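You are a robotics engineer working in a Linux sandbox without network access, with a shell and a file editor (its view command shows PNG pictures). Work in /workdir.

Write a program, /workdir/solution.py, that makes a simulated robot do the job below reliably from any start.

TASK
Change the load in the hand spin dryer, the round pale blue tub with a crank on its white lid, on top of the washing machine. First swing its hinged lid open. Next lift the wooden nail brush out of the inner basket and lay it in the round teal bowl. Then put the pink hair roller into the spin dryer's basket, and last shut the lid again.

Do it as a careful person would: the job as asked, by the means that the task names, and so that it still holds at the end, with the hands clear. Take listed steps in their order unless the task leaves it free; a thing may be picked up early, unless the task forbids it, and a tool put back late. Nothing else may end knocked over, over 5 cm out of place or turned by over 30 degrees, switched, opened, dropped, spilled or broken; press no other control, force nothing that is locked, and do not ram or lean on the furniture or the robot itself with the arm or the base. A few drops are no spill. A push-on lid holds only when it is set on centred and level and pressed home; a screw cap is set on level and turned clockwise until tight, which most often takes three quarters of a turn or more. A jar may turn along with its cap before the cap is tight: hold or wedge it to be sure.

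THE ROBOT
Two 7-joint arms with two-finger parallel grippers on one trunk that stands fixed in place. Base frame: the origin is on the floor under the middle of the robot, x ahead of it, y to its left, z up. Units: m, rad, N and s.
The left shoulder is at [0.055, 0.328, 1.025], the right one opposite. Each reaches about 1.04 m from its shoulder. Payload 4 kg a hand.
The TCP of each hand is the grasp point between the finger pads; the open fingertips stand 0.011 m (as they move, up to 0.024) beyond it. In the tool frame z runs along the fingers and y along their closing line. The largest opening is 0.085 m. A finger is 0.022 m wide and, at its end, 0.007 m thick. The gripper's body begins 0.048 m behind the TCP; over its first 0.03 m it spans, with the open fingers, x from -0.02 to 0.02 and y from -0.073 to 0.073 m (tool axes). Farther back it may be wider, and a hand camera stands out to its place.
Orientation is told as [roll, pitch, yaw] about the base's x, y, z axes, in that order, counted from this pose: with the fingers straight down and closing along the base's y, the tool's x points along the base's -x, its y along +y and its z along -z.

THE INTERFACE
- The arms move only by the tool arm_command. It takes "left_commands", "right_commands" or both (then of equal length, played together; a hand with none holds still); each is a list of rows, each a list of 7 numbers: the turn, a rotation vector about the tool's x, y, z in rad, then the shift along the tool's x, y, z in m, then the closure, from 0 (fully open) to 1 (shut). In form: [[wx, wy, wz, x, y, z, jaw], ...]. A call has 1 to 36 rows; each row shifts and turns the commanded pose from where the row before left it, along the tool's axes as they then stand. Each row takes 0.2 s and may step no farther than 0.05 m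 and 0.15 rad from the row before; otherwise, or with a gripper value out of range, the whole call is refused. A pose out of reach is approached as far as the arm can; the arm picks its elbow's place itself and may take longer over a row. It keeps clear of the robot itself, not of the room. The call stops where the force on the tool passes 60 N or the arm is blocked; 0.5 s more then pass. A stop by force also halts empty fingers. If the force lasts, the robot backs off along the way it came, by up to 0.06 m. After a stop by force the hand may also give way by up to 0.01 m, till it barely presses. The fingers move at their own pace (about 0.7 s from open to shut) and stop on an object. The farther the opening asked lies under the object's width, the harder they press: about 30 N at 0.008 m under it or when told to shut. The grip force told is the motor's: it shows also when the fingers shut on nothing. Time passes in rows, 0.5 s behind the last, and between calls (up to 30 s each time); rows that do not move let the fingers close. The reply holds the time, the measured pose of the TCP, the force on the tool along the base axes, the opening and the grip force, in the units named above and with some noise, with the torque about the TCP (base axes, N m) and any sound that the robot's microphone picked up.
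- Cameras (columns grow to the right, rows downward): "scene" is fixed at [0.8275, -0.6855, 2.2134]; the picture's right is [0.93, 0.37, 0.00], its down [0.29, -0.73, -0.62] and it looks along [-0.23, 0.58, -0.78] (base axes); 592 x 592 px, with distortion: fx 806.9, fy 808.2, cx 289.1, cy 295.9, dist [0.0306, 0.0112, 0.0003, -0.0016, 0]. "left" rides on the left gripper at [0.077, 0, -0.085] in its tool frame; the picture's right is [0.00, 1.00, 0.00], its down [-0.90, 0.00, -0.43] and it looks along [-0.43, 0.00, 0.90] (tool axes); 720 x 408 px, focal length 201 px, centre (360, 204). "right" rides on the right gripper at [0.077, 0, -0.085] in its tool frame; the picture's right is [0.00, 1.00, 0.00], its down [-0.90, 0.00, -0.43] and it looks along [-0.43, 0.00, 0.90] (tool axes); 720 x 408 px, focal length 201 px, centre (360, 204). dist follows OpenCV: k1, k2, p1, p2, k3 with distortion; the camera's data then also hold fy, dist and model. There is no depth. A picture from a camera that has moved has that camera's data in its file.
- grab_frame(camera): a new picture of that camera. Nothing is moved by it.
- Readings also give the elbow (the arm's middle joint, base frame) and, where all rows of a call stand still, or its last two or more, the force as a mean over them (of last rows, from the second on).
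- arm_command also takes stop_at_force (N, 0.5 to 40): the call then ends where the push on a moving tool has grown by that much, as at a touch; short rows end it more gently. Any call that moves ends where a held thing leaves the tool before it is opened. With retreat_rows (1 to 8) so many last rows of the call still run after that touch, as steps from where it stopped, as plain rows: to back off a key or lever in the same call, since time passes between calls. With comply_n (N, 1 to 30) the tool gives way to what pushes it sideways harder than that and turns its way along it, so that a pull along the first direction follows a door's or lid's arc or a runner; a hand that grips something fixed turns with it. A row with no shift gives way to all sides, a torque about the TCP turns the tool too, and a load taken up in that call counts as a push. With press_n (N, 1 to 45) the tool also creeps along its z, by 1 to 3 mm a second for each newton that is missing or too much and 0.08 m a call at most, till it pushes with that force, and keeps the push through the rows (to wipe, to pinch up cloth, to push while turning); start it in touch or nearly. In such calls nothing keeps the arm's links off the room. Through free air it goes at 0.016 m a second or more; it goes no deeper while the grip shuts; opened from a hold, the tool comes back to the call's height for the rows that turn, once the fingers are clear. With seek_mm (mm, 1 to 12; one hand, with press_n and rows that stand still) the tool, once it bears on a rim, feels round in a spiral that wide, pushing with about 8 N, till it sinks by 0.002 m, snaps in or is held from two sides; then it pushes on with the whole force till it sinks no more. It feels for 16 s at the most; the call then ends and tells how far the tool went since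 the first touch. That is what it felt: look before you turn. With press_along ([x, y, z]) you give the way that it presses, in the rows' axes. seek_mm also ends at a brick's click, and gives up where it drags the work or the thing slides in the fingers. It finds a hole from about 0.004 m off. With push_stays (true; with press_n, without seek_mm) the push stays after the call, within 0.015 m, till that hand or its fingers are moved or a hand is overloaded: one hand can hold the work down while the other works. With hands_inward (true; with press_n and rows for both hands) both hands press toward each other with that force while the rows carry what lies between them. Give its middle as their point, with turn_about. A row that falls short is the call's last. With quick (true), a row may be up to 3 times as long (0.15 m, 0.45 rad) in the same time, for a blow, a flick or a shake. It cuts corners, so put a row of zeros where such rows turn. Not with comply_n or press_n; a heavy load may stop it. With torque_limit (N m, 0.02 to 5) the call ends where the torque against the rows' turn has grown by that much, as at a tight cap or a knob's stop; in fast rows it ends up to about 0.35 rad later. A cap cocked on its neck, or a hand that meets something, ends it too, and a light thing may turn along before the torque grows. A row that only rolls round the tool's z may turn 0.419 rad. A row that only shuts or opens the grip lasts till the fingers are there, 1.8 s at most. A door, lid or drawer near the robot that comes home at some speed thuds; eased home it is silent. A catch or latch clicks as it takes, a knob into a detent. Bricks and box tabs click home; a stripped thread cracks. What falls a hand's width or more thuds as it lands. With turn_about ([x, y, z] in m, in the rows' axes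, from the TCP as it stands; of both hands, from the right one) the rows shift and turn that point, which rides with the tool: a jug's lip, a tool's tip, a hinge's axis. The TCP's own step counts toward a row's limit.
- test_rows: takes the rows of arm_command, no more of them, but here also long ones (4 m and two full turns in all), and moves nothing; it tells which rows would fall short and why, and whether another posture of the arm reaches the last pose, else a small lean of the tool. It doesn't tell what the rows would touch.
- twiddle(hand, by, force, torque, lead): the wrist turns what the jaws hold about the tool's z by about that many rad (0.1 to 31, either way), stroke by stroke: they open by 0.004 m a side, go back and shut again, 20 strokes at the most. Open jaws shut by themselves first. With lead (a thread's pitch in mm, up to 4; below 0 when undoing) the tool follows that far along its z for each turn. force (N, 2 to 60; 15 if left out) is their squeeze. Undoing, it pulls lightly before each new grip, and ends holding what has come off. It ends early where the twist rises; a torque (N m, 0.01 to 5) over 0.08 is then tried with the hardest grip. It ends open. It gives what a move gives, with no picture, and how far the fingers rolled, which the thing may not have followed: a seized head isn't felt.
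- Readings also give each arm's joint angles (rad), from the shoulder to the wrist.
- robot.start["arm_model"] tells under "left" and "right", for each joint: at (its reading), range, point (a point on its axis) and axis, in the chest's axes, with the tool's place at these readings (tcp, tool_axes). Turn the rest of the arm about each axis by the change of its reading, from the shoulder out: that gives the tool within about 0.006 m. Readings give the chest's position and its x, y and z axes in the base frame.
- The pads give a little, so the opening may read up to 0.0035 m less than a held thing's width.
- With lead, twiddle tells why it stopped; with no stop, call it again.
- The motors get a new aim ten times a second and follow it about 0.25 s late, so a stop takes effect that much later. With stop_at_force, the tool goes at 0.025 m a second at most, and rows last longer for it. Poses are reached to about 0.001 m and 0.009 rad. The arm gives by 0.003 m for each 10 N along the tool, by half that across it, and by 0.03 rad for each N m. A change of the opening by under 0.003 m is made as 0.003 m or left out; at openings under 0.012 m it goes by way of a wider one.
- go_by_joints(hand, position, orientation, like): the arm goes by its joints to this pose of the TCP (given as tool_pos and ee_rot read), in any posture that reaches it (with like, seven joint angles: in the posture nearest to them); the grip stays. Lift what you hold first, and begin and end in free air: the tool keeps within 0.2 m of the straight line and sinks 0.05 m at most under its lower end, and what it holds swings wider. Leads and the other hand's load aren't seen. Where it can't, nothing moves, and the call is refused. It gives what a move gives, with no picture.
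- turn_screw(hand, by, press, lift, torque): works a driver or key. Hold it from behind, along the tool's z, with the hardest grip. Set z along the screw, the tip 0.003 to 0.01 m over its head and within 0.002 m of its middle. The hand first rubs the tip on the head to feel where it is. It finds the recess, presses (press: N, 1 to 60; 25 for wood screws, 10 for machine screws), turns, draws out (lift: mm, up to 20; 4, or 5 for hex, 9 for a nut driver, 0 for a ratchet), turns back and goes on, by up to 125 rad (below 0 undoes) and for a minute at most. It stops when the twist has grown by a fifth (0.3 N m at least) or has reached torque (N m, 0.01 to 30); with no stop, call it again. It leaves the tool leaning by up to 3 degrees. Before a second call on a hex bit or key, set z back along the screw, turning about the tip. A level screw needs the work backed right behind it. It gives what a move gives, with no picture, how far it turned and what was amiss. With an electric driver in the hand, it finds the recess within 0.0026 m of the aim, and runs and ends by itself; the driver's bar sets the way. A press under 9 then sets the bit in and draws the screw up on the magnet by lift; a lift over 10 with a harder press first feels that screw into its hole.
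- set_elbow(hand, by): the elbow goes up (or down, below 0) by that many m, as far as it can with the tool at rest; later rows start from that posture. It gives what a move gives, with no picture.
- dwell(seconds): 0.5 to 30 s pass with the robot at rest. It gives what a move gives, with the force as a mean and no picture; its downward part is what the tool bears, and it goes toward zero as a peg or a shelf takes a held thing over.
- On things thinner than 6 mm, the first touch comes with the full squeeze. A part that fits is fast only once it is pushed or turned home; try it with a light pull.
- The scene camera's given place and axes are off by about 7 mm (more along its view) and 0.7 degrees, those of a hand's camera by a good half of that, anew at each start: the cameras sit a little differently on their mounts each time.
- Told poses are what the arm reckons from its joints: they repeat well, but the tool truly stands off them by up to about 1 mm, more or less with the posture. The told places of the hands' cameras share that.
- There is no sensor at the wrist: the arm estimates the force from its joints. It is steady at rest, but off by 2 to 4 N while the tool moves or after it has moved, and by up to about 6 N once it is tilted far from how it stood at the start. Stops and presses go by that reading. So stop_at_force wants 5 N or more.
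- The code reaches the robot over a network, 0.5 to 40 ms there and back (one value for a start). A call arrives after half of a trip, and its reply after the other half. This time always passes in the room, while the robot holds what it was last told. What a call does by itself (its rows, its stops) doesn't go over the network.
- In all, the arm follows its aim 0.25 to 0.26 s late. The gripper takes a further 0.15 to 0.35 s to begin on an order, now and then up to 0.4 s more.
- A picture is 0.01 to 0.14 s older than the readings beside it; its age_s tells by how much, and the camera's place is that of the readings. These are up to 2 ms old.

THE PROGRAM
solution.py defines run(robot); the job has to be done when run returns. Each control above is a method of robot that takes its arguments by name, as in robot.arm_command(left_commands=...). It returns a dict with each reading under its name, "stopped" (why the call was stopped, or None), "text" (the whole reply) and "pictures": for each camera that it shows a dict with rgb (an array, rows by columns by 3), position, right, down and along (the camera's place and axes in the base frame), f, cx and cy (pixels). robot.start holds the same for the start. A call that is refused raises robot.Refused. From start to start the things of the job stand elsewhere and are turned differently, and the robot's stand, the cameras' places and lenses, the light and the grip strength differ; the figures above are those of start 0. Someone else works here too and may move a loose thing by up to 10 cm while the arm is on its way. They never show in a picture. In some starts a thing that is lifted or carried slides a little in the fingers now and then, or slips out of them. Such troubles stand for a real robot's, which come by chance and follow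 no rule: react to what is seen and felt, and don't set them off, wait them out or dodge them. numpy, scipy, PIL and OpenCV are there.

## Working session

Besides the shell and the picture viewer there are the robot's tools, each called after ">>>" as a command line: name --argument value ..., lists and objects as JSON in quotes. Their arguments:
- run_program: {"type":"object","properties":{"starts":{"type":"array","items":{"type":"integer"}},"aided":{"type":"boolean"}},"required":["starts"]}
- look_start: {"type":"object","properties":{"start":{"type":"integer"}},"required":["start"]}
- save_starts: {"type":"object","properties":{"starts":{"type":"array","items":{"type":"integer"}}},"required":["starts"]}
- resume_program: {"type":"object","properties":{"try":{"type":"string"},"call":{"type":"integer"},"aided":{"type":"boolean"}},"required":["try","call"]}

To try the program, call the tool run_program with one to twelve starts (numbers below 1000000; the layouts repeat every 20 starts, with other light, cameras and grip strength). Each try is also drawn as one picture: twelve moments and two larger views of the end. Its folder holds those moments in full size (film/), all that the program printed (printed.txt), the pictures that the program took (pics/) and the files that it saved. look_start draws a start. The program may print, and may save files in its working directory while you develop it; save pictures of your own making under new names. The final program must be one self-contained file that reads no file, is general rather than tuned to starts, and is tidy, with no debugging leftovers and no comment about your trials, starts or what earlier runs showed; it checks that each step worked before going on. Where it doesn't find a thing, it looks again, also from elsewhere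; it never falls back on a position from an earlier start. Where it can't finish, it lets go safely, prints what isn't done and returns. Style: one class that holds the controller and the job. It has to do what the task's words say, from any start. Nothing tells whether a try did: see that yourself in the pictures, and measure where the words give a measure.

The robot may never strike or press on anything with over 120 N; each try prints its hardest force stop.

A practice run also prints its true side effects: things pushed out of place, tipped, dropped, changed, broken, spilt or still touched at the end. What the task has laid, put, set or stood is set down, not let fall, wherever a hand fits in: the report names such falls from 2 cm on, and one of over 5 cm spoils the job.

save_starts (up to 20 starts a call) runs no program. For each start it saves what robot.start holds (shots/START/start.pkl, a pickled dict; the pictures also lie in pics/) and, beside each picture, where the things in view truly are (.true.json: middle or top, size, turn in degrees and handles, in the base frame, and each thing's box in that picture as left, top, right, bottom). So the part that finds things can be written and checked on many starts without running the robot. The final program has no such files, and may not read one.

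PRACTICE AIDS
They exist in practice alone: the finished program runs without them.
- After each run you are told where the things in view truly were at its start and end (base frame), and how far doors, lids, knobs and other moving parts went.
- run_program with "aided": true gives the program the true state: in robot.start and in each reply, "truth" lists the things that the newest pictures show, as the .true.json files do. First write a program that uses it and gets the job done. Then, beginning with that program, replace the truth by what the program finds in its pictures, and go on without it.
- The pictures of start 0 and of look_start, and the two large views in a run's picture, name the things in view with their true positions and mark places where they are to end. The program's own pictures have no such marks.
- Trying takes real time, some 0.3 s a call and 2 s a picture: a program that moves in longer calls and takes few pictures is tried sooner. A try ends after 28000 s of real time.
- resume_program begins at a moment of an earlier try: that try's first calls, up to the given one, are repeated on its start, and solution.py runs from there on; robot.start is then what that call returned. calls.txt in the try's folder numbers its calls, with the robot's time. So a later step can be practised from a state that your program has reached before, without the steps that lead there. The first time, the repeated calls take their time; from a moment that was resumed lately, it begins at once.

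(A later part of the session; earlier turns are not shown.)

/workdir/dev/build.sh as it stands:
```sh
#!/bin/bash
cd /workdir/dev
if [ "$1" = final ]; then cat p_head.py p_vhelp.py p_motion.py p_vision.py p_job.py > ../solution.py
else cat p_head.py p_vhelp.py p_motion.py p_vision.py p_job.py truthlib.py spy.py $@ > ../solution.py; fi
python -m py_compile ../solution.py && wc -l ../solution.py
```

```bash
cd /workdir && sleep 575; tail -n +5 dev/o5.txt | cut -c1-200
```

```text
301 (0.917, 0.104) [-0.036 -0.018] 73 {'Giving up: too many attempts have failed. Not done: lay the ': 1} {} (0,)
228 cases
5 right 45 [0.63 0.07] [-0.23 -0.37] [-0.26  0.06] {} {'near:shut_lid': 16, 'near:shut_lid/find_dryer/measure_dryer/look_at/travel': 11}
6 left 45 [0.63 0.1 ] [-0.21 -0.22] [-0.18 -0.42] {} {'hit:find_bowl/look_down_on/travel/mind_posture/travel': 15, 'hit:shut_lid/find_dryer/measure_dryer/look_at/travel/mind_posture/travel': 15, 'hit:
21 left 45 [ 0.61 -0.03] [-0.22 -0.08] [-0.04 -0.33] {} {'near:shut_lid': 24, 'near:shut_lid/find_dryer/measure_dryer/look_at/travel': 19}
27 left 45 [0.58 0.08] [-0.17 -0.17] [-0.2   0.06] {} {'hit:calibrate_camera/travel': 19, 'hit:open_lid/find_dryer/measure_dryer/look_at/travel/mind_posture/travel': 61, 'hit:shut_lid/find_dryer/measu
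41 left 60 [0.7  0.05] [-0.17 -0.21] [ 0.06 -0.34] {} {'hit:pick_up/rise': 76, 'hit:set_down/descend/travel': 76}
43 left 45 [ 0.68 -0.04] [-0.15 -0.29] [ 0.06 -0.4 ] {} {'hit:pick_up/rise': 65, 'hit:set_down/descend/travel': 60}
47 left 45 [0.58 0.09] [-0.22 -0.1 ] [-0.2  -0.43] {} {'hit:calibrate_camera/travel': 17, 'hit:open_lid/find_dryer/measure_dryer/look_at/travel/mind_posture/travel': 65, 'hit:shut_lid/find_dryer/measu
```

```bash
cd /workdir && for i in $(seq 56); do pgrep -f "dev/t4[24].py" >/dev/null || break; sleep 10; done; grep -c . dev/o5.txt; grep "Trying\|Giving\|cases" dev/o5.txt | cut -c1-220
```

```text
15
1 cases
179 (0.901, 0.216) [ 0.045 -0.013] 85 {'Giving up: too many attempts have failed. Not done: lay the ': 1} {} (0,)
223 (0.863, 0.091) [-0.008 -0.037] 70 {'Giving up: too many attempts have failed. Not done: lay the ': 1} {} (0,)
301 (0.917, 0.104) [-0.036 -0.018] 73 {'Giving up: too many attempts have failed. Not done: lay the ': 1} {} (0,)
228 cases
60 cases
```

```bash
cd /workdir && dev/build.sh final && awk 'length>110' solution.py; grep -c "truth\|pickle" solution.py; cp solution.py dev/bak4/solution_final_043.py
```

```text
1358 ../solution.py
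0
```

>>> run_program --starts '[120400,231561,342722,453883,565044,676205,787366,898527,909688,110849,221016,332172]'

```text
start 120400: the program ran to its end; ended at 247 s after 131 calls; force stops 0; side effects: none; picture: runs/043_start120400/film.png
truly, at the start (base frame, m): hand spin dryer lid middle [0.742, 0.341, 1.035], turned to -0.0 degrees (shut 0.0, open 100.0); mixing bowl middle [0.564, 0.051, 0.887], turned 3.0 degrees; hair roller middle [0.563, 0.305, 0.889], turned 104.0 degrees; spin dryer crank middle [0.708, 0.339, 1.06], turned to 0.0 degrees (shut 0.0, open 360.0); washing machine soap drawer middle [0.573, 0.309, 0.777], slid to 0.0 (shut 0.0, open 0.2); tumble dryer program dial middle [0.504, -0.507, 0.784], turned to -0.0 degrees (shut 0.0, open 315.0); face cloth middle [0.68, -0.362, 0.863], its own corners [[0.631, -0.476, 0.86], [0.635, -0.475, 0.867], [0.626, -0.256, 0.866], [0.621, -0.256, 0.86]], 53% lying open; tumble dryer water tank middle [0.577, -0.319, 0.776], slid to 0.0 (shut 0.0, open 0.2); washing machine program dial middle [0.491, 0.123, 0.784], turned to -0.0 degrees (shut 0.0, open 315.0); hand spin dryer middle [0.743, 0.341, 0.942], turned -87.0 degrees
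truly, at the end (base frame, m): hand spin dryer lid middle [0.736, 0.34, 1.035], turned to -0.0 degrees (shut 0.0, open 100.0); nail brush middle [0.562, 0.054, 0.877], turned -29.0 degrees; mixing bowl middle [0.564, 0.051, 0.887], turned 3.0 degrees; spin dryer crank middle [0.701, 0.338, 1.06], turned to 0.0 degrees (shut 0.0, open 360.0); tumble dryer program dial middle [0.504, -0.507, 0.784], turned to -0.0 degrees (shut 0.0, open 315.0); face cloth middle [0.68, -0.362, 0.863], its own corners [[0.631, -0.476, 0.86], [0.635, -0.475, 0.867], [0.626, -0.256, 0.866], [0.621, -0.256, 0.86]], 53% lying open; tumble dryer water tank middle [0.577, -0.319, 0.776], slid to 0.0 (shut 0.0, open 0.2); hand spin dryer middle [0.736, 0.34, 0.942], turned -87.0 degrees; laundry capsule middle [0.674, 0.097, 0.871], turned -87.0 degrees; laundry capsule tub middle [0.699, 0.068, 0.882], turned -87.0 degrees
truly, parts that move: hand spin dryer lid turns from 0 (shut) to 100 (open) degrees: -0 at the start, -0 to 95.1 on the way, -0 at the end; spin dryer crank turns from 0 (shut) to 360 (open) degrees: 0 at the start, 0 to 0 on the way, 0 at the end; washing machine soap drawer slides from 0 (shut) to 200 (open) mm: 0 at the start, 0 to 0 on the way, 0 at the end; tumble dryer program dial turns from 0 (shut) to 315 (open) degrees: -0 at the start, -0 to -0 on the way, -0 at the end; tumble dryer water tank slides from 0 (shut) to 200 (open) mm: 0 at the start, 0 to 0 on the way, 0 at the end; washing machine program dial turns from 0 (shut) to 315 (open) degrees: -0 at the start, -0 to -0 on the way, -0 at the end; washing machine power button slides from 0 (shut) to 2 (open) mm: -0 at the start, -0 to -0 on the way, -0 at the end; spin dryer basket turns from 0 (shut) to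 360 (open) degrees: -0 at the start, -0.1 to 0.1 on the way, -0 at the end
Done: open the lid.
Done: lay the nail brush in the bowl.
Done: put the hair roller into the basket.
Done: shut the lid.

start 231561: the program ran to its end; ended at 269 s after 137 calls; force stops 0; side effects: none; picture: runs/043_start231561/film.png
truly, at the start (base frame, m): hand spin dryer lid middle [0.761, 0.207, 1.037], turned to -0.0 degrees (shut 0.0, open 100.0); mixing bowl middle [0.556, -0.064, 0.889], turned -3.0 degrees; hair roller middle [0.53, 0.286, 0.891], turned 63.0 degrees; spin dryer crank middle [0.726, 0.209, 1.062], turned to 0.0 degrees (shut 0.0, open 360.0); face cloth middle [0.634, -0.418, 0.865], its own corners [[0.574, -0.526, 0.862], [0.578, -0.526, 0.869], [0.59, -0.306, 0.868], [0.586, -0.307, 0.862]], 53% lying open; tumble dryer water tank middle [0.536, -0.365, 0.778], slid to 0.0 (shut 0.0, open 0.2); tumble dryer program dial middle [0.445, -0.544, 0.786], turned to -0.0 degrees (shut 0.0, open 315.0); washing machine start button middle [0.49, -0.176, 0.77], slid to -0.0 (shut 0.0, open 0.002); washing machine soap drawer middle [0.593, 0.26, 0.779], slid to 0.0 (shut 0.0, open 0.2); washing machine program dial middle [0.493, 0.084, 0.786], turned to -0.0 degrees (shut 0.0, open 315.0)
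truly, at the end (base frame, m): hand spin dryer lid middle [0.758, 0.208, 1.037], turned to -0.0 degrees (shut 0.0, open 100.0); nail brush middle [0.553, -0.063, 0.879], turned -38.0 degrees; mixing bowl middle [0.556, -0.064, 0.889], turned -3.0 degrees; spin dryer crank middle [0.723, 0.21, 1.062], turned to -0.0 degrees (shut 0.0, open 360.0); face cloth middle [0.634, -0.418, 0.865], its own corners [[0.574, -0.526, 0.862], [0.578, -0.526, 0.869], [0.59, -0.306, 0.868], [0.586, -0.307, 0.862]], 53% lying open; tumble dryer water tank middle [0.536, -0.365, 0.778], slid to 0.0 (shut 0.0, open 0.2); tumble dryer program dial middle [0.445, -0.544, 0.786], turned to -0.0 degrees (shut 0.0, open 315.0); hand spin dryer middle [0.758, 0.208, 0.944], turned -93.0 degrees
truly, parts that move: hand spin dryer lid turns from 0 (shut) to 100 (open) degrees: -0 at the start, -0 to 94.2 on the way, -0 at the end; spin dryer crank turns from 0 (shut) to 360 (open) degrees: 0 at the start, 0 to 0 on the way, -0 at the end; tumble dryer water tank slides from 0 (shut) to 200 (open) mm: 0 at the start, 0 to 0 on the way, 0 at the end; tumble dryer program dial turns from 0 (shut) to 315 (open) degrees: -0 at the start, -0 to -0 on the way, -0 at the end; washing machine start button slides from 0 (shut) to 2 (open) mm: -0 at the start, -0 to -0 on the way, -0 at the end; washing machine soap drawer slides from 0 (shut) to 200 (open) mm: 0 at the start, 0 to 0 on the way, 0 at the end; washing machine program dial turns from 0 (shut) to 315 (open) degrees: -0 at the start, -0 to -0 on the way, -0 at the end; spin dryer basket turns from 0 (shut) to 360 (open) degrees: -0 at the start, -0 to -0 on the way, -0 at the end
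Done: open the lid.
Done: lay the nail brush in the bowl.
Done: put the hair roller into the basket.
Done: shut the lid.

start 342722: the program ran to its end; ended at 341 s after 170 calls; force stops 0; side effects: none; picture: runs/043_start342722/film.png
truly, at the start (base frame, m): hand spin dryer lid middle [0.787, -0.006, 1.037], turned to -0.0 degrees (shut 0.0, open 100.0); mixing bowl middle [0.564, -0.262, 0.889], turned -7.0 degrees; hair roller middle [0.557, 0.012, 0.891], turned -3.0 degrees; washing machine start button middle [0.502, -0.267, 0.769], slid to -0.0 (shut 0.0, open 0.002); laundry capsule middle [0.673, -0.295, 0.873], turned -97.0 degrees; tumble dryer water tank middle [0.535, -0.459, 0.777], slid to 0.0 (shut 0.0, open 0.2); face cloth middle [0.629, -0.518, 0.864], its own corners [[0.561, -0.623, 0.862], [0.566, -0.623, 0.869], [0.593, -0.404, 0.868], [0.589, -0.404, 0.862]], 53% lying open; laundry capsule middle [0.68, -0.235, 0.873], turned -97.0 degrees; laundry capsule tub middle [0.699, -0.268, 0.884], turned -97.0 degrees; washing machine power button middle [0.514, -0.163, 0.769], slid to -0.0 (shut 0.0, open 0.002); laundry capsule middle [0.719, -0.3, 0.873], turned -97.0 degrees; laundry capsule middle [0.726, -0.241, 0.873], turned -97.0 degrees
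truly, at the end (base frame, m): hand spin dryer lid middle [0.782, -0.002, 1.037], turned to -0.0 degrees (shut 0.0, open 100.0); nail brush middle [0.564, -0.262, 0.878], turned 84.0 degrees; mixing bowl middle [0.564, -0.262, 0.889], turned -7.0 degrees; hair roller middle [0.809, 0.013, 0.915], turned 115.0 degrees; spin dryer crank middle [0.748, 0.001, 1.061], turned to 0.0 degrees (shut 0.0, open 360.0); laundry capsule middle [0.68, -0.235, 0.873], turned -97.0 degrees; laundry capsule middle [0.673, -0.295, 0.873], turned -97.0 degrees; laundry capsule tub middle [0.699, -0.268, 0.884], turned -97.0 degrees; laundry capsule middle [0.726, -0.241, 0.873], turned -97.0 degrees; laundry capsule middle [0.719, -0.3, 0.873], turned -97.0 degrees
truly, parts that move: hand spin dryer lid turns from 0 (shut) to 100 (open) degrees: -0 at the start, -0 to 94.3 on the way, -0 at the end; washing machine start button slides from 0 (shut) to 2 (open) mm: -0 at the start, -0 to -0 on the way, -0 at the end; tumble dryer water tank slides from 0 (shut) to 200 (open) mm: 0 at the start, 0 to 0 on the way, 0 at the end; washing machine power button slides from 0 (shut) to 2 (open) mm: -0 at the start, -0 to -0 on the way, -0 at the end; spin dryer crank turns from 0 (shut) to 360 (open) degrees: 0 at the start, 0 to 0 on the way, 0 at the end; washing machine program dial turns from 0 (shut) to 315 (open) degrees: -0 at the start, -0 to -0 on the way, -0 at the end; washing machine soap drawer slides from 0 (shut) to 200 (open) mm: 0 at the start, 0 to 0 on the way, 0 at the end; spin dryer basket turns from 0 (shut) to 360 (open) degrees: 0 at the start, 0 to 0 on the way, 0 at the end
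Done: open the lid.
Done: lay the nail brush in the bowl.
Trying again: the hair roller slipped out of the fingers.
Trying again: the hair roller slipped out of the fingers.
Done: put the hair roller into the basket.
Done: shut the lid.

start 453883: the program ran to its end; ended at 298 s after 151 calls; force stops 0; side effects: none; picture: runs/043_start453883/film.png
truly, at the start (base frame, m): hand spin dryer lid middle [0.778, 0.192, 1.03], turned to -0.0 degrees (shut 0.0, open 100.0); mixing bowl middle [0.587, -0.088, 0.882], turned 0.0 degrees; hair roller middle [0.627, 0.178, 0.884], turned 20.0 degrees; spin dryer crank middle [0.744, 0.192, 1.055], turned to 0.0 degrees (shut 0.0, open 360.0); tumble dryer water tank middle [0.581, -0.392, 0.771], slid to 0.0 (shut 0.0, open 0.2); face cloth middle [0.682, -0.44, 0.858], its own corners [[0.627, -0.551, 0.855], [0.631, -0.551, 0.862], [0.632, -0.331, 0.861], [0.628, -0.331, 0.855]], 53% lying open; washing machine soap drawer middle [0.608, 0.235, 0.772], slid to 0.0 (shut 0.0, open 0.2); tumble dryer program dial middle [0.499, -0.576, 0.779], turned to -0.0 degrees (shut 0.0, open 315.0)
truly, at the end (base frame, m): hand spin dryer lid middle [0.777, 0.19, 1.03], turned to -0.0 degrees (shut 0.0, open 100.0); nail brush middle [0.583, -0.086, 0.872], turned -38.0 degrees; mixing bowl middle [0.587, -0.088, 0.882], turned 0.0 degrees; spin dryer crank middle [0.742, 0.19, 1.055], turned to -0.0 degrees (shut 0.0, open 360.0); tumble dryer water tank middle [0.581, -0.392, 0.771], slid to 0.0 (shut 0.0, open 0.2); face cloth middle [0.682, -0.44, 0.858], its own corners [[0.627, -0.551, 0.855], [0.631, -0.551, 0.862], [0.632, -0.331, 0.861], [0.628, -0.331, 0.855]], 53% lying open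; hand spin dryer middle [0.777, 0.19, 0.937], turned -91.0 degrees; tumble dryer program dial middle [0.499, -0.576, 0.779], turned to -0.0 degrees (shut 0.0, open 315.0)
truly, parts that move: hand spin dryer lid turns from 0 (shut) to 100 (open) degrees: -0 at the start, -0 to 94.1 on the way, -0 at the end; spin dryer crank turns from 0 (shut) to 360 (open) degrees: 0 at the start, 0 to 0 on the way, -0 at the end; tumble dryer water tank slides from 0 (shut) to 200 (open) mm: 0 at the start, 0 to 0 on the way, 0 at the end; washing machine soap drawer slides from 0 (shut) to 200 (open) mm: 0 at the start, 0 to 0 on the way, 0 at the end; tumble dryer program dial turns from 0 (shut) to 315 (open) degrees: -0 at the start, -0 to -0 on the way, -0 at the end; washing machine program dial turns from 0 (shut) to 315 (open) degrees: -0 at the start, -0 to -0 on the way, -0 at the end; spin dryer basket turns from 0 (shut) to 360 (open) degrees: -0 at the start, -0 to 1.2 on the way, 1.2 at the end; spin dryer basket turns from 0 (shut) to 360 (open) degrees: -0 at the start, -0 to 1.2 on the way, 1.2 at the end
Done: open the lid.
Trying again: the nail brush seems to have moved.
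Done: lay the nail brush in the bowl.
Done: put the hair roller into the basket.
Done: shut the lid.

start 565044: the program ran to its end; ended at 264 s after 134 calls; force stops 0; side effects: none; picture: runs/043_start565044/film.png
truly, at the start (base frame, m): hand spin dryer lid middle [0.8, 0.247, 1.029], turned to -0.0 degrees (shut 0.0, open 100.0); mixing bowl middle [0.588, -0.047, 0.881], turned 75.0 degrees; hair roller middle [0.634, 0.168, 0.883], turned -83.0 degrees; spin dryer crank middle [0.766, 0.245, 1.053], turned to 0.0 degrees (shut 0.0, open 360.0); tumble dryer program dial middle [0.519, -0.487, 0.777], turned to -0.0 degrees (shut 0.0, open 315.0); washing machine soap drawer middle [0.579, 0.329, 0.77], slid to 0.0 (shut 0.0, open 0.2); washing machine program dial middle [0.499, 0.143, 0.777], turned to -0.0 degrees (shut 0.0, open 315.0); face cloth middle [0.694, -0.341, 0.856], its own corners [[0.645, -0.455, 0.854], [0.649, -0.454, 0.86], [0.638, -0.235, 0.859], [0.633, -0.236, 0.854]], 53% lying open; tumble dryer water tank middle [0.59, -0.299, 0.769], slid to 0.0 (shut 0.0, open 0.2)
truly, at the end (base frame, m): hand spin dryer lid middle [0.794, 0.244, 1.029], turned to -0.0 degrees (shut 0.0, open 100.0); nail brush middle [0.588, -0.046, 0.87], turned -35.0 degrees; mixing bowl middle [0.587, -0.047, 0.881], turned 75.0 degrees; spin dryer crank middle [0.76, 0.241, 1.053], turned to -0.0 degrees (shut 0.0, open 360.0); tumble dryer program dial middle [0.519, -0.487, 0.777], turned to -0.0 degrees (shut 0.0, open 315.0); face cloth middle [0.694, -0.341, 0.856], its own corners [[0.645, -0.455, 0.854], [0.649, -0.454, 0.86], [0.638, -0.235, 0.859], [0.633, -0.236, 0.854]], 53% lying open; tumble dryer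 water tank middle [0.59, -0.299, 0.769], slid to 0.0 (shut 0.0, open 0.2)
truly, parts that move: hand spin dryer lid turns from 0 (shut) to 100 (open) degrees: -0 at the start, -0 to 94.2 on the way, -0 at the end; spin dryer crank turns from 0 (shut) to 360 (open) degrees: 0 at the start, 0 to 0 on the way, -0 at the end; tumble dryer program dial turns from 0 (shut) to 315 (open) degrees: -0 at the start, -0 to -0 on the way, -0 at the end; washing machine soap drawer slides from 0 (shut) to 200 (open) mm: 0 at the start, 0 to 0 on the way, 0 at the end; washing machine program dial turns from 0 (shut) to 315 (open) degrees: -0 at the start, -0 to -0 on the way, -0 at the end; tumble dryer water tank slides from 0 (shut) to 200 (open) mm: 0 at the start, 0 to 0 on the way, 0 at the end; spin dryer basket turns from 0 (shut) to 360 (open) degrees: -0 at the start, -1.8 to -0 on the way, -1.5 at the end; spin dryer basket turns from 0 (shut) to 360 (open) degrees: -0 at the start, -1.8 to -0 on the way, -1.8 at the end
Done: open the lid.
Done: lay the nail brush in the bowl.
Done: put the hair roller into the basket.
Done: shut the lid.

start 676205: the program ran to its end; ended at 282 s after 146 calls; force stops 0; side effects: none; picture: runs/043_start676205/film.png
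truly, at the start (base frame, m): hand spin dryer lid middle [0.772, 0.244, 1.038], turned to -0.0 degrees (shut 0.0, open 100.0); mixing bowl middle [0.574, -0.033, 0.89], turned -1.0 degrees; hair roller middle [0.645, 0.08, 0.892], turned -62.0 degrees; spin dryer crank middle [0.737, 0.244, 1.062], turned to 0.0 degrees (shut 0.0, open 360.0); tumble dryer water tank middle [0.561, -0.369, 0.778], slid to 0.0 (shut 0.0, open 0.2); face cloth middle [0.662, -0.419, 0.865], its own corners [[0.604, -0.53, 0.863], [0.608, -0.529, 0.869], [0.614, -0.309, 0.868], [0.61, -0.31, 0.863]], 53% lying open; tumble dryer program dial middle [0.476, -0.551, 0.786], turned to -0.0 degrees (shut 0.0, open 315.0); washing machine soap drawer middle [0.601, 0.257, 0.779], slid to 0.0 (shut 0.0, open 0.2); washing machine program dial middle [0.507, 0.078, 0.786], turned to -0.0 degrees (shut 0.0, open 315.0)
truly, at the end (base frame, m): hand spin dryer lid middle [0.769, 0.244, 1.038], turned to -0.0 degrees (shut 0.0, open 100.0); nail brush middle [0.574, -0.031, 0.879], turned -33.0 degrees; mixing bowl middle [0.574, -0.033, 0.89], turned -1.0 degrees; spin dryer crank middle [0.734, 0.244, 1.062], turned to -0.0 degrees (shut 0.0, open 360.0); tumble dryer water tank middle [0.561, -0.369, 0.778], slid to 0.0 (shut 0.0, open 0.2); face cloth middle [0.662, -0.419, 0.865], its own corners [[0.604, -0.53, 0.863], [0.608, -0.529, 0.869], [0.614, -0.309, 0.868], [0.61, -0.31, 0.863]], 53% lying open; tumble dryer program dial middle [0.476, -0.551, 0.786], turned to -0.0 degrees (shut 0.0, open 315.0); hand spin dryer middle [0.769, 0.244, 0.945], turned -90.0 degrees
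truly, parts that move: hand spin dryer lid turns from 0 (shut) to 100 (open) degrees: -0 at the start, -0 to 94.3 on the way, -0 at the end; spin dryer crank turns from 0 (shut) to 360 (open) degrees: 0 at the start, 0 to 0 on the way, -0 at the end; tumble dryer water tank slides from 0 (shut) to 200 (open) mm: 0 at the start, 0 to 0 on the way, 0 at the end; tumble dryer program dial turns from 0 (shut) to 315 (open) degrees: -0 at the start, -0 to -0 on the way, -0 at the end; washing machine soap drawer slides from 0 (shut) to 200 (open) mm: 0 at the start, 0 to 0 on the way, 0 at the end; washing machine program dial turns from 0 (shut) to 315 (open) degrees: -0 at the start, -0 to -0 on the way, -0 at the end; spin dryer basket turns from 0 (shut) to 360 (open) degrees: -0 at the start, -1.6 to -0 on the way, -1.6 at the end; spin dryer basket turns from 0 (shut) to 360 (open) degrees: -0 at the start, -1.5 to -0 on the way, -1.5 at the end
Done: open the lid.
Trying again: the nail brush seems to have moved.
Done: lay the nail brush in the bowl.
Done: put the hair roller into the basket.
Done: shut the lid.

start 787366: the program ran to its end; ended at 265 s after 135 calls; force stops 0; side effects: none; picture: runs/043_start787366/film.png
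truly, at the start (base frame, m): hand spin dryer lid middle [0.791, 0.167, 1.026], turned to -0.0 degrees (shut 0.0, open 100.0); mixing bowl middle [0.619, -0.127, 0.878], turned 4.0 degrees; hair roller middle [0.578, 0.138, 0.879], turned 154.0 degrees; spin dryer crank middle [0.756, 0.164, 1.05], turned to 0.0 degrees (shut 0.0, open 360.0); washing machine soap drawer middle [0.609, 0.31, 0.767], slid to 0.0 (shut 0.0, open 0.2); tumble dryer program dial middle [0.558, -0.506, 0.774], turned to -0.0 degrees (shut 0.0, open 315.0); washing machine program dial middle [0.531, 0.123, 0.774], turned to -0.0 degrees (shut 0.0, open 315.0); tumble dryer water tank middle [0.627, -0.317, 0.766], slid to 0.0 (shut 0.0, open 0.2)
truly, at the end (base frame, m): hand spin dryer lid middle [0.787, 0.166, 1.026], turned to -0.0 degrees (shut 0.0, open 100.0); nail brush middle [0.618, -0.125, 0.867], turned -39.0 degrees; mixing bowl middle [0.62, -0.127, 0.878], turned 4.0 degrees; spin dryer crank middle [0.752, 0.164, 1.05], turned to 0.0 degrees (shut 0.0, open 360.0); tumble dryer program dial middle [0.558, -0.506, 0.774], turned to -0.0 degrees (shut 0.0, open 315.0); tumble dryer water tank middle [0.627, -0.317, 0.766], slid to 0.0 (shut 0.0, open 0.2); hand spin dryer middle [0.787, 0.166, 0.933], turned -86.0 degrees
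truly, parts that move: hand spin dryer lid turns from 0 (shut) to 100 (open) degrees: -0 at the start, -0 to 94 on the way, -0 at the end; spin dryer crank turns from 0 (shut) to 360 (open) degrees: 0 at the start, 0 to 0 on the way, 0 at the end; washing machine soap drawer slides from 0 (shut) to 200 (open) mm: 0 at the start, 0 to 0 on the way, 0 at the end; tumble dryer program dial turns from 0 (shut) to 315 (open) degrees: -0 at the start, -0 to -0 on the way, -0 at the end; washing machine program dial turns from 0 (shut) to 315 (open) degrees: -0 at the start, -0 to -0 on the way, -0 at the end; tumble dryer water tank slides from 0 (shut) to 200 (open) mm: 0 at the start, 0 to 0 on the way, 0 at the end; spin dryer basket turns from 0 (shut) to 360 (open) degrees: -0 at the start, -0 to -0 on the way, -0 at the end; spin dryer basket turns from 0 (shut) to 360 (open) degrees: -0 at the start, -0 to 0.3 on the way, 0.3 at the end
Done: open the lid.
Done: lay the nail brush in the bowl.
Done: put the hair roller into the basket.
Done: shut the lid.

start 898527: the program ran to its end; ended at 252 s after 130 calls; force stops 0; side effects: none; picture: runs/043_start898527/film.png
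truly, at the start (base frame, m): hand spin dryer lid middle [0.737, 0.292, 1.024], turned to -0.0 degrees (shut 0.0, open 100.0); mixing bowl middle [0.56, 0.002, 0.876], turned 3.0 degrees; hair roller middle [0.555, -0.105, 0.878], turned 75.0 degrees; spin dryer crank middle [0.703, 0.29, 1.048], turned to 0.0 degrees (shut 0.0, open 360.0); face cloth middle [0.676, -0.397, 0.851], its own corners [[0.626, -0.511, 0.849], [0.63, -0.51, 0.856], [0.621, -0.29, 0.855], [0.616, -0.291, 0.849]], 53% lying open; tumble dryer water tank middle [0.572, -0.354, 0.764], slid to 0.0 (shut 0.0, open 0.2); washing machine soap drawer middle [0.567, 0.274, 0.765], slid to 0.0 (shut 0.0, open 0.2); tumble dryer program dial middle [0.499, -0.541, 0.772], turned to -0.0 degrees (shut 0.0, open 315.0); hand spin dryer middle [0.738, 0.292, 0.931], turned -87.0 degrees; washing machine program dial middle [0.486, 0.089, 0.772], turned to -0.0 degrees (shut 0.0, open 315.0)
truly, at the end (base frame, m): hand spin dryer lid middle [0.731, 0.291, 1.024], turned to -0.0 degrees (shut 0.0, open 100.0); nail brush middle [0.559, 0.003, 0.865], turned -33.0 degrees; mixing bowl middle [0.56, 0.002, 0.876], turned 3.0 degrees; spin dryer crank middle [0.696, 0.289, 1.048], turned to -0.0 degrees (shut 0.0, open 360.0); face cloth middle [0.676, -0.397, 0.851], its own corners [[0.626, -0.511, 0.849], [0.63, -0.51, 0.856], [0.621, -0.29, 0.855], [0.616, -0.291, 0.849]], 53% lying open; tumble dryer water tank middle [0.572, -0.354, 0.764], slid to 0.0 (shut 0.0, open 0.2); hand spin dryer middle [0.731, 0.291, 0.931], turned -87.0 degrees; tumble dryer program dial middle [0.499, -0.541, 0.772], turned to -0.0 degrees (shut 0.0, open 315.0)
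truly, parts that move: hand spin dryer lid turns from 0 (shut) to 100 (open) degrees: -0 at the start, -0 to 94 on the way, -0 at the end; spin dryer crank turns from 0 (shut) to 360 (open) degrees: 0 at the start, 0 to 0 on the way, -0 at the end; tumble dryer water tank slides from 0 (shut) to 200 (open) mm: 0 at the start, 0 to 0 on the way, 0 at the end; washing machine soap drawer slides from 0 (shut) to 200 (open) mm: 0 at the start, 0 to 0 on the way, 0 at the end; tumble dryer program dial turns from 0 (shut) to 315 (open) degrees: -0 at the start, -0 to -0 on the way, -0 at the end; washing machine program dial turns from 0 (shut) to 315 (open) degrees: -0 at the start, -0 to -0 on the way, -0 at the end; spin dryer basket turns from 0 (shut) to 360 (open) degrees: -0 at the start, -0.1 to -0 on the way, -0.1 at the end; spin dryer basket turns from 0 (shut) to 360 (open) degrees: -0 at the start, -0 to -0 on the way, 0 at the end
Done: open the lid.
Done: lay the nail brush in the bowl.
Done: put the hair roller into the basket.
Done: shut the lid.

start 909688: the program ran to its end; ended at 270 s after 134 calls; force stops 0; side effects: none; picture: runs/043_start909688/film.png
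truly, at the start (base frame, m): hand spin dryer lid middle [0.901, 0.216, 1.037], turned to -0.0 degrees (shut 0.0, open 100.0); mixing bowl middle [0.681, -0.088, 0.889], turned -140.0 degrees; hair roller middle [0.671, 0.048, 0.891], turned 153.0 degrees; tumble dryer program dial middle [0.556, -0.519, 0.785], turned to -0.0 degrees (shut 0.0, open 315.0); washing machine soap drawer middle [0.623, 0.296, 0.778], slid to 0.0 (shut 0.0, open 0.2); tumble dryer water tank middle [0.629, -0.332, 0.777], slid to 0.0 (shut 0.0, open 0.2); washing machine program dial middle [0.542, 0.111, 0.785], turned to -0.0 degrees (shut 0.0, open 315.0); face cloth middle [0.732, -0.374, 0.864], its own corners [[0.683, -0.488, 0.862], [0.687, -0.488, 0.869], [0.677, -0.268, 0.868], [0.673, -0.269, 0.862]], 53% lying open
truly, at the end (base frame, m): hand spin dryer lid middle [0.898, 0.217, 1.037], turned to -0.0 degrees (shut 0.0, open 100.0); nail brush middle [0.681, -0.087, 0.878], turned 26.0 degrees; mixing bowl middle [0.681, -0.088, 0.889], turned -140.0 degrees; spin dryer crank middle [0.863, 0.215, 1.061], turned to 0.0 degrees (shut 0.0, open 360.0); tumble dryer program dial middle [0.556, -0.519, 0.785], turned to -0.0 degrees (shut 0.0, open 315.0); tumble dryer water tank middle [0.629, -0.332, 0.777], slid to 0.0 (shut 0.0, open 0.2); face cloth middle [0.732, -0.374, 0.864], its own corners [[0.683, -0.488, 0.862], [0.687, -0.488, 0.869], [0.677, -0.268, 0.868], [0.673, -0.269, 0.862]], 53% lying open
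truly, parts that move: hand spin dryer lid turns from 0 (shut) to 100 (open) degrees: -0 at the start, -0 to 94 on the way, -0 at the end; tumble dryer program dial turns from 0 (shut) to 315 (open) degrees: -0 at the start, -0 to -0 on the way, -0 at the end; washing machine soap drawer slides from 0 (shut) to 200 (open) mm: 0 at the start, 0 to 0 on the way, 0 at the end; tumble dryer water tank slides from 0 (shut) to 200 (open) mm: 0 at the start, 0 to 0 on the way, 0 at the end; washing machine program dial turns from 0 (shut) to 315 (open) degrees: -0 at the start, -0 to -0 on the way, -0 at the end; spin dryer crank turns from 0 (shut) to 360 (open) degrees: 0 at the start, 0 to 0 on the way, 0 at the end; spin dryer basket turns from 0 (shut) to 360 (open) degrees: -0 at the start, -0.4 to 0.1 on the way, -0.4 at the end; spin dryer basket turns from 0 (shut) to 360 (open) degrees: -0 at the start, -0.1 to 0.1 on the way, -0.1 at the end
Done: open the lid.
Done: lay the nail brush in the bowl.
Done: put the hair roller into the basket.
Done: shut the lid.

start 110849: the program ran to its end; ended at 270 s after 137 calls; force stops 0; side effects: none; picture: runs/043_start110849/film.png
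truly, at the start (base frame, m): hand spin dryer lid middle [0.805, 0.175, 1.038], turned to -0.0 degrees (shut 0.0, open 100.0); mixing bowl middle [0.596, -0.093, 0.89], turned -3.0 degrees; hair roller middle [0.595, 0.178, 0.892], turned -16.0 degrees; tumble dryer program dial middle [0.483, -0.496, 0.786], turned to -0.0 degrees (shut 0.0, open 315.0); face cloth middle [0.674, -0.372, 0.865], its own corners [[0.612, -0.48, 0.863], [0.616, -0.479, 0.869], [0.631, -0.26, 0.868], [0.627, -0.26, 0.863]], 53% lying open; tumble dryer water tank middle [0.576, -0.318, 0.778], slid to 0.0 (shut 0.0, open 0.2); spin dryer crank middle [0.77, 0.177, 1.062], turned to 0.0 degrees (shut 0.0, open 360.0); washing machine program dial middle [0.54, 0.132, 0.786], turned to -0.0 degrees (shut 0.0, open 315.0); washing machine soap drawer middle [0.642, 0.307, 0.779], slid to 0.0 (shut 0.0, open 0.2)
truly, at the end (base frame, m): hand spin dryer lid middle [0.803, 0.175, 1.038], turned to -0.0 degrees (shut 0.0, open 100.0); nail brush middle [0.595, -0.091, 0.879], turned -38.0 degrees; mixing bowl middle [0.596, -0.093, 0.89], turned -3.0 degrees; spin dryer crank middle [0.769, 0.176, 1.062], turned to 0.0 degrees (shut 0.0, open 360.0); tumble dryer program dial middle [0.483, -0.496, 0.786], turned to -0.0 degrees (shut 0.0, open 315.0); face cloth middle [0.674, -0.372, 0.865], its own corners [[0.612, -0.48, 0.863], [0.616, -0.479, 0.869], [0.631, -0.26, 0.868], [0.627, -0.26, 0.863]], 53% lying open; tumble dryer water tank middle [0.576, -0.318, 0.778], slid to 0.0 (shut 0.0, open 0.2)
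truly, parts that move: hand spin dryer lid turns from 0 (shut) to 100 (open) degrees: -0 at the start, -0 to 93.5 on the way, -0 at the end; tumble dryer program dial turns from 0 (shut) to 315 (open) degrees: -0 at the start, -0 to -0 on the way, -0 at the end; tumble dryer water tank slides from 0 (shut) to 200 (open) mm: 0 at the start, 0 to 0 on the way, 0 at the end; spin dryer crank turns from 0 (shut) to 360 (open) degrees: 0 at the start, 0 to 0 on the way, 0 at the end; washing machine program dial turns from 0 (shut) to 315 (open) degrees: -0 at the start, -0 to -0 on the way, -0 at the end; washing machine soap drawer slides from 0 (shut) to 200 (open) mm: 0 at the start, 0 to 0 on the way, 0 at the end; spin dryer basket turns from 0 (shut) to 360 (open) degrees: -0 at the start, -0 to 1.1 on the way, 1 at the end; spin dryer basket turns from 0 (shut) to 360 (open) degrees: -0 at the start, -0 to 1.1 on the way, 1 at the end
Done: open the lid.
Done: lay the nail brush in the bowl.
Done: put the hair roller into the basket.
Done: shut the lid.

start 221016: the program ran to its end; ended at 256 s after 130 calls; force stops 0; side effects: none; picture: runs/043_start221016/film.png
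truly, at the start (base frame, m): hand spin dryer lid middle [0.575, 0.722, 1.034], turned to -0.0 degrees (shut 0.0, open 100.0); mixing bowl middle [0.496, 0.442, 0.886], turned 107.0 degrees; hair roller middle [0.596, 0.527, 0.888], turned 48.0 degrees; washing machine soap drawer middle [0.311, 0.621, 0.775], slid to 0.0 (shut 0.0, open 0.2); spin dryer crank middle [0.548, 0.699, 1.058], turned to 0.0 degrees (shut 0.0, open 360.0)
truly, at the end (base frame, m): hand spin dryer lid middle [0.572, 0.718, 1.034], turned to -0.0 degrees (shut 0.0, open 100.0); nail brush middle [0.494, 0.441, 0.875], turned 14.0 degrees; mixing bowl middle [0.496, 0.442, 0.886], turned 107.0 degrees; spin dryer crank middle [0.546, 0.695, 1.058], turned to 0.0 degrees (shut 0.0, open 360.0); hand spin dryer middle [0.572, 0.718, 0.941], turned -49.0 degrees; laundry capsule middle [0.67, 0.487, 0.87], turned -49.0 degrees; laundry capsule middle [0.704, 0.517, 0.87], turned -49.0 degrees; laundry capsule tub middle [0.707, 0.479, 0.881], turned -49.0 degrees; laundry capsule middle [0.709, 0.441, 0.87], turned -49.0 degrees
truly, parts that move: hand spin dryer lid turns from 0 (shut) to 100 (open) degrees: -0 at the start, -0 to 94.8 on the way, -0 at the end; washing machine soap drawer slides from 0 (shut) to 200 (open) mm: 0 at the start, 0 to 0 on the way, 0 at the end; spin dryer crank turns from 0 (shut) to 360 (open) degrees: 0 at the start, 0 to 0 on the way, 0 at the end; washing machine program dial turns from 0 (shut) to 315 (open) degrees: -0 at the start, -0 to -0 on the way, -0 at the end; washing machine power button slides from 0 (shut) to 2 (open) mm: -0 at the start, -0 to -0 on the way, -0 at the end; washing machine start button slides from 0 (shut) to 2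 (open) mm: -0 at the start, -0 to -0 on the way, -0 at the end; spin dryer basket turns from 0 (shut) to 360 (open) degrees: -0 at the start, -0.2 to -0 on the way, -0.2 at the end; spin dryer basket turns from 0 (shut) to 360 (open) degrees: -0 at the start, -0.1 to -0 on the way, -0.1 at the end
Done: open the lid.
Done: lay the nail brush in the bowl.
Done: put the hair roller into the basket.
Done: shut the lid.

start 332172: the program ran to its end; ended at 260 s after 134 calls; force stops 0; side effects: none; picture: runs/043_start332172/film.png
truly, at the start (base frame, m): hand spin dryer lid middle [0.781, 0.279, 1.035], turned to -0.0 degrees (shut 0.0, open 100.0); mixing bowl middle [0.595, -0.005, 0.887], turned 1.0 degrees; hair roller middle [0.615, 0.188, 0.889], turned 67.0 degrees; spin dryer crank middle [0.747, 0.279, 1.06], turned to 0.0 degrees (shut 0.0, open 360.0); tumble dryer water tank middle [0.596, -0.38, 0.776], slid to 0.0 (shut 0.0, open 0.2); face cloth middle [0.699, -0.426, 0.863], its own corners [[0.645, -0.538, 0.86], [0.65, -0.538, 0.867], [0.647, -0.318, 0.866], [0.642, -0.318, 0.86]], 53% lying open; washing machine soap drawer middle [0.611, 0.248, 0.777], slid to 0.0 (shut 0.0, open 0.2); tumble dryer program dial middle [0.518, -0.565, 0.784], turned to -0.0 degrees (shut 0.0, open 315.0)
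truly, at the end (base frame, m): hand spin dryer lid middle [0.778, 0.279, 1.035], turned to -0.0 degrees (shut 0.0, open 100.0); nail brush middle [0.593, -0.005, 0.877], turned -31.0 degrees; mixing bowl middle [0.595, -0.005, 0.887], turned 1.0 degrees; spin dryer crank middle [0.743, 0.279, 1.06], turned to 0.0 degrees (shut 0.0, open 360.0); tumble dryer water tank middle [0.596, -0.38, 0.776], slid to 0.0 (shut 0.0, open 0.2); face cloth middle [0.699, -0.426, 0.863], its own corners [[0.645, -0.538, 0.86], [0.65, -0.538, 0.867], [0.647, -0.318, 0.866], [0.642, -0.318, 0.86]], 53% lying open; hand spin dryer middle [0.778, 0.279, 0.942], turned -90.0 degrees; tumble dryer program dial middle [0.518, -0.565, 0.784], turned to -0.0 degrees (shut 0.0, open 315.0)
truly, parts that move: hand spin dryer lid turns from 0 (shut) to 100 (open) degrees: -0 at the start, -0 to 94.3 on the way, -0 at the end; spin dryer crank turns from 0 (shut) to 360 (open) degrees: 0 at the start, 0 to 0 on the way, 0 at the end; tumble dryer water tank slides from 0 (shut) to 200 (open) mm: 0 at the start, 0 to 0 on the way, 0 at the end; washing machine soap drawer slides from 0 (shut) to 200 (open) mm: 0 at the start, 0 to 0 on the way, 0 at the end; tumble dryer program dial turns from 0 (shut) to 315 (open) degrees: -0 at the start, -0 to -0 on the way, -0 at the end; washing machine program dial turns from 0 (shut) to 315 (open) degrees: -0 at the start, -0 to -0 on the way, -0 at the end; spin dryer basket turns from 0 (shut) to 360 (open) degrees: -0 at the start, -2.2 to -0 on the way, -1.9 at the end; spin dryer basket turns from 0 (shut) to 360 (open) degrees: -0 at the start, -2.2 to -0 on the way, -2.1 at the end
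Done: open the lid.
Done: lay the nail brush in the bowl.
Done: put the hair roller into the basket.
Done: shut the lid.
```

```bash
cd /workdir && python dev/chk.py 043; cmp solution.py dev/bak4/solution_final_043.py && echo same
```

```text
same
```

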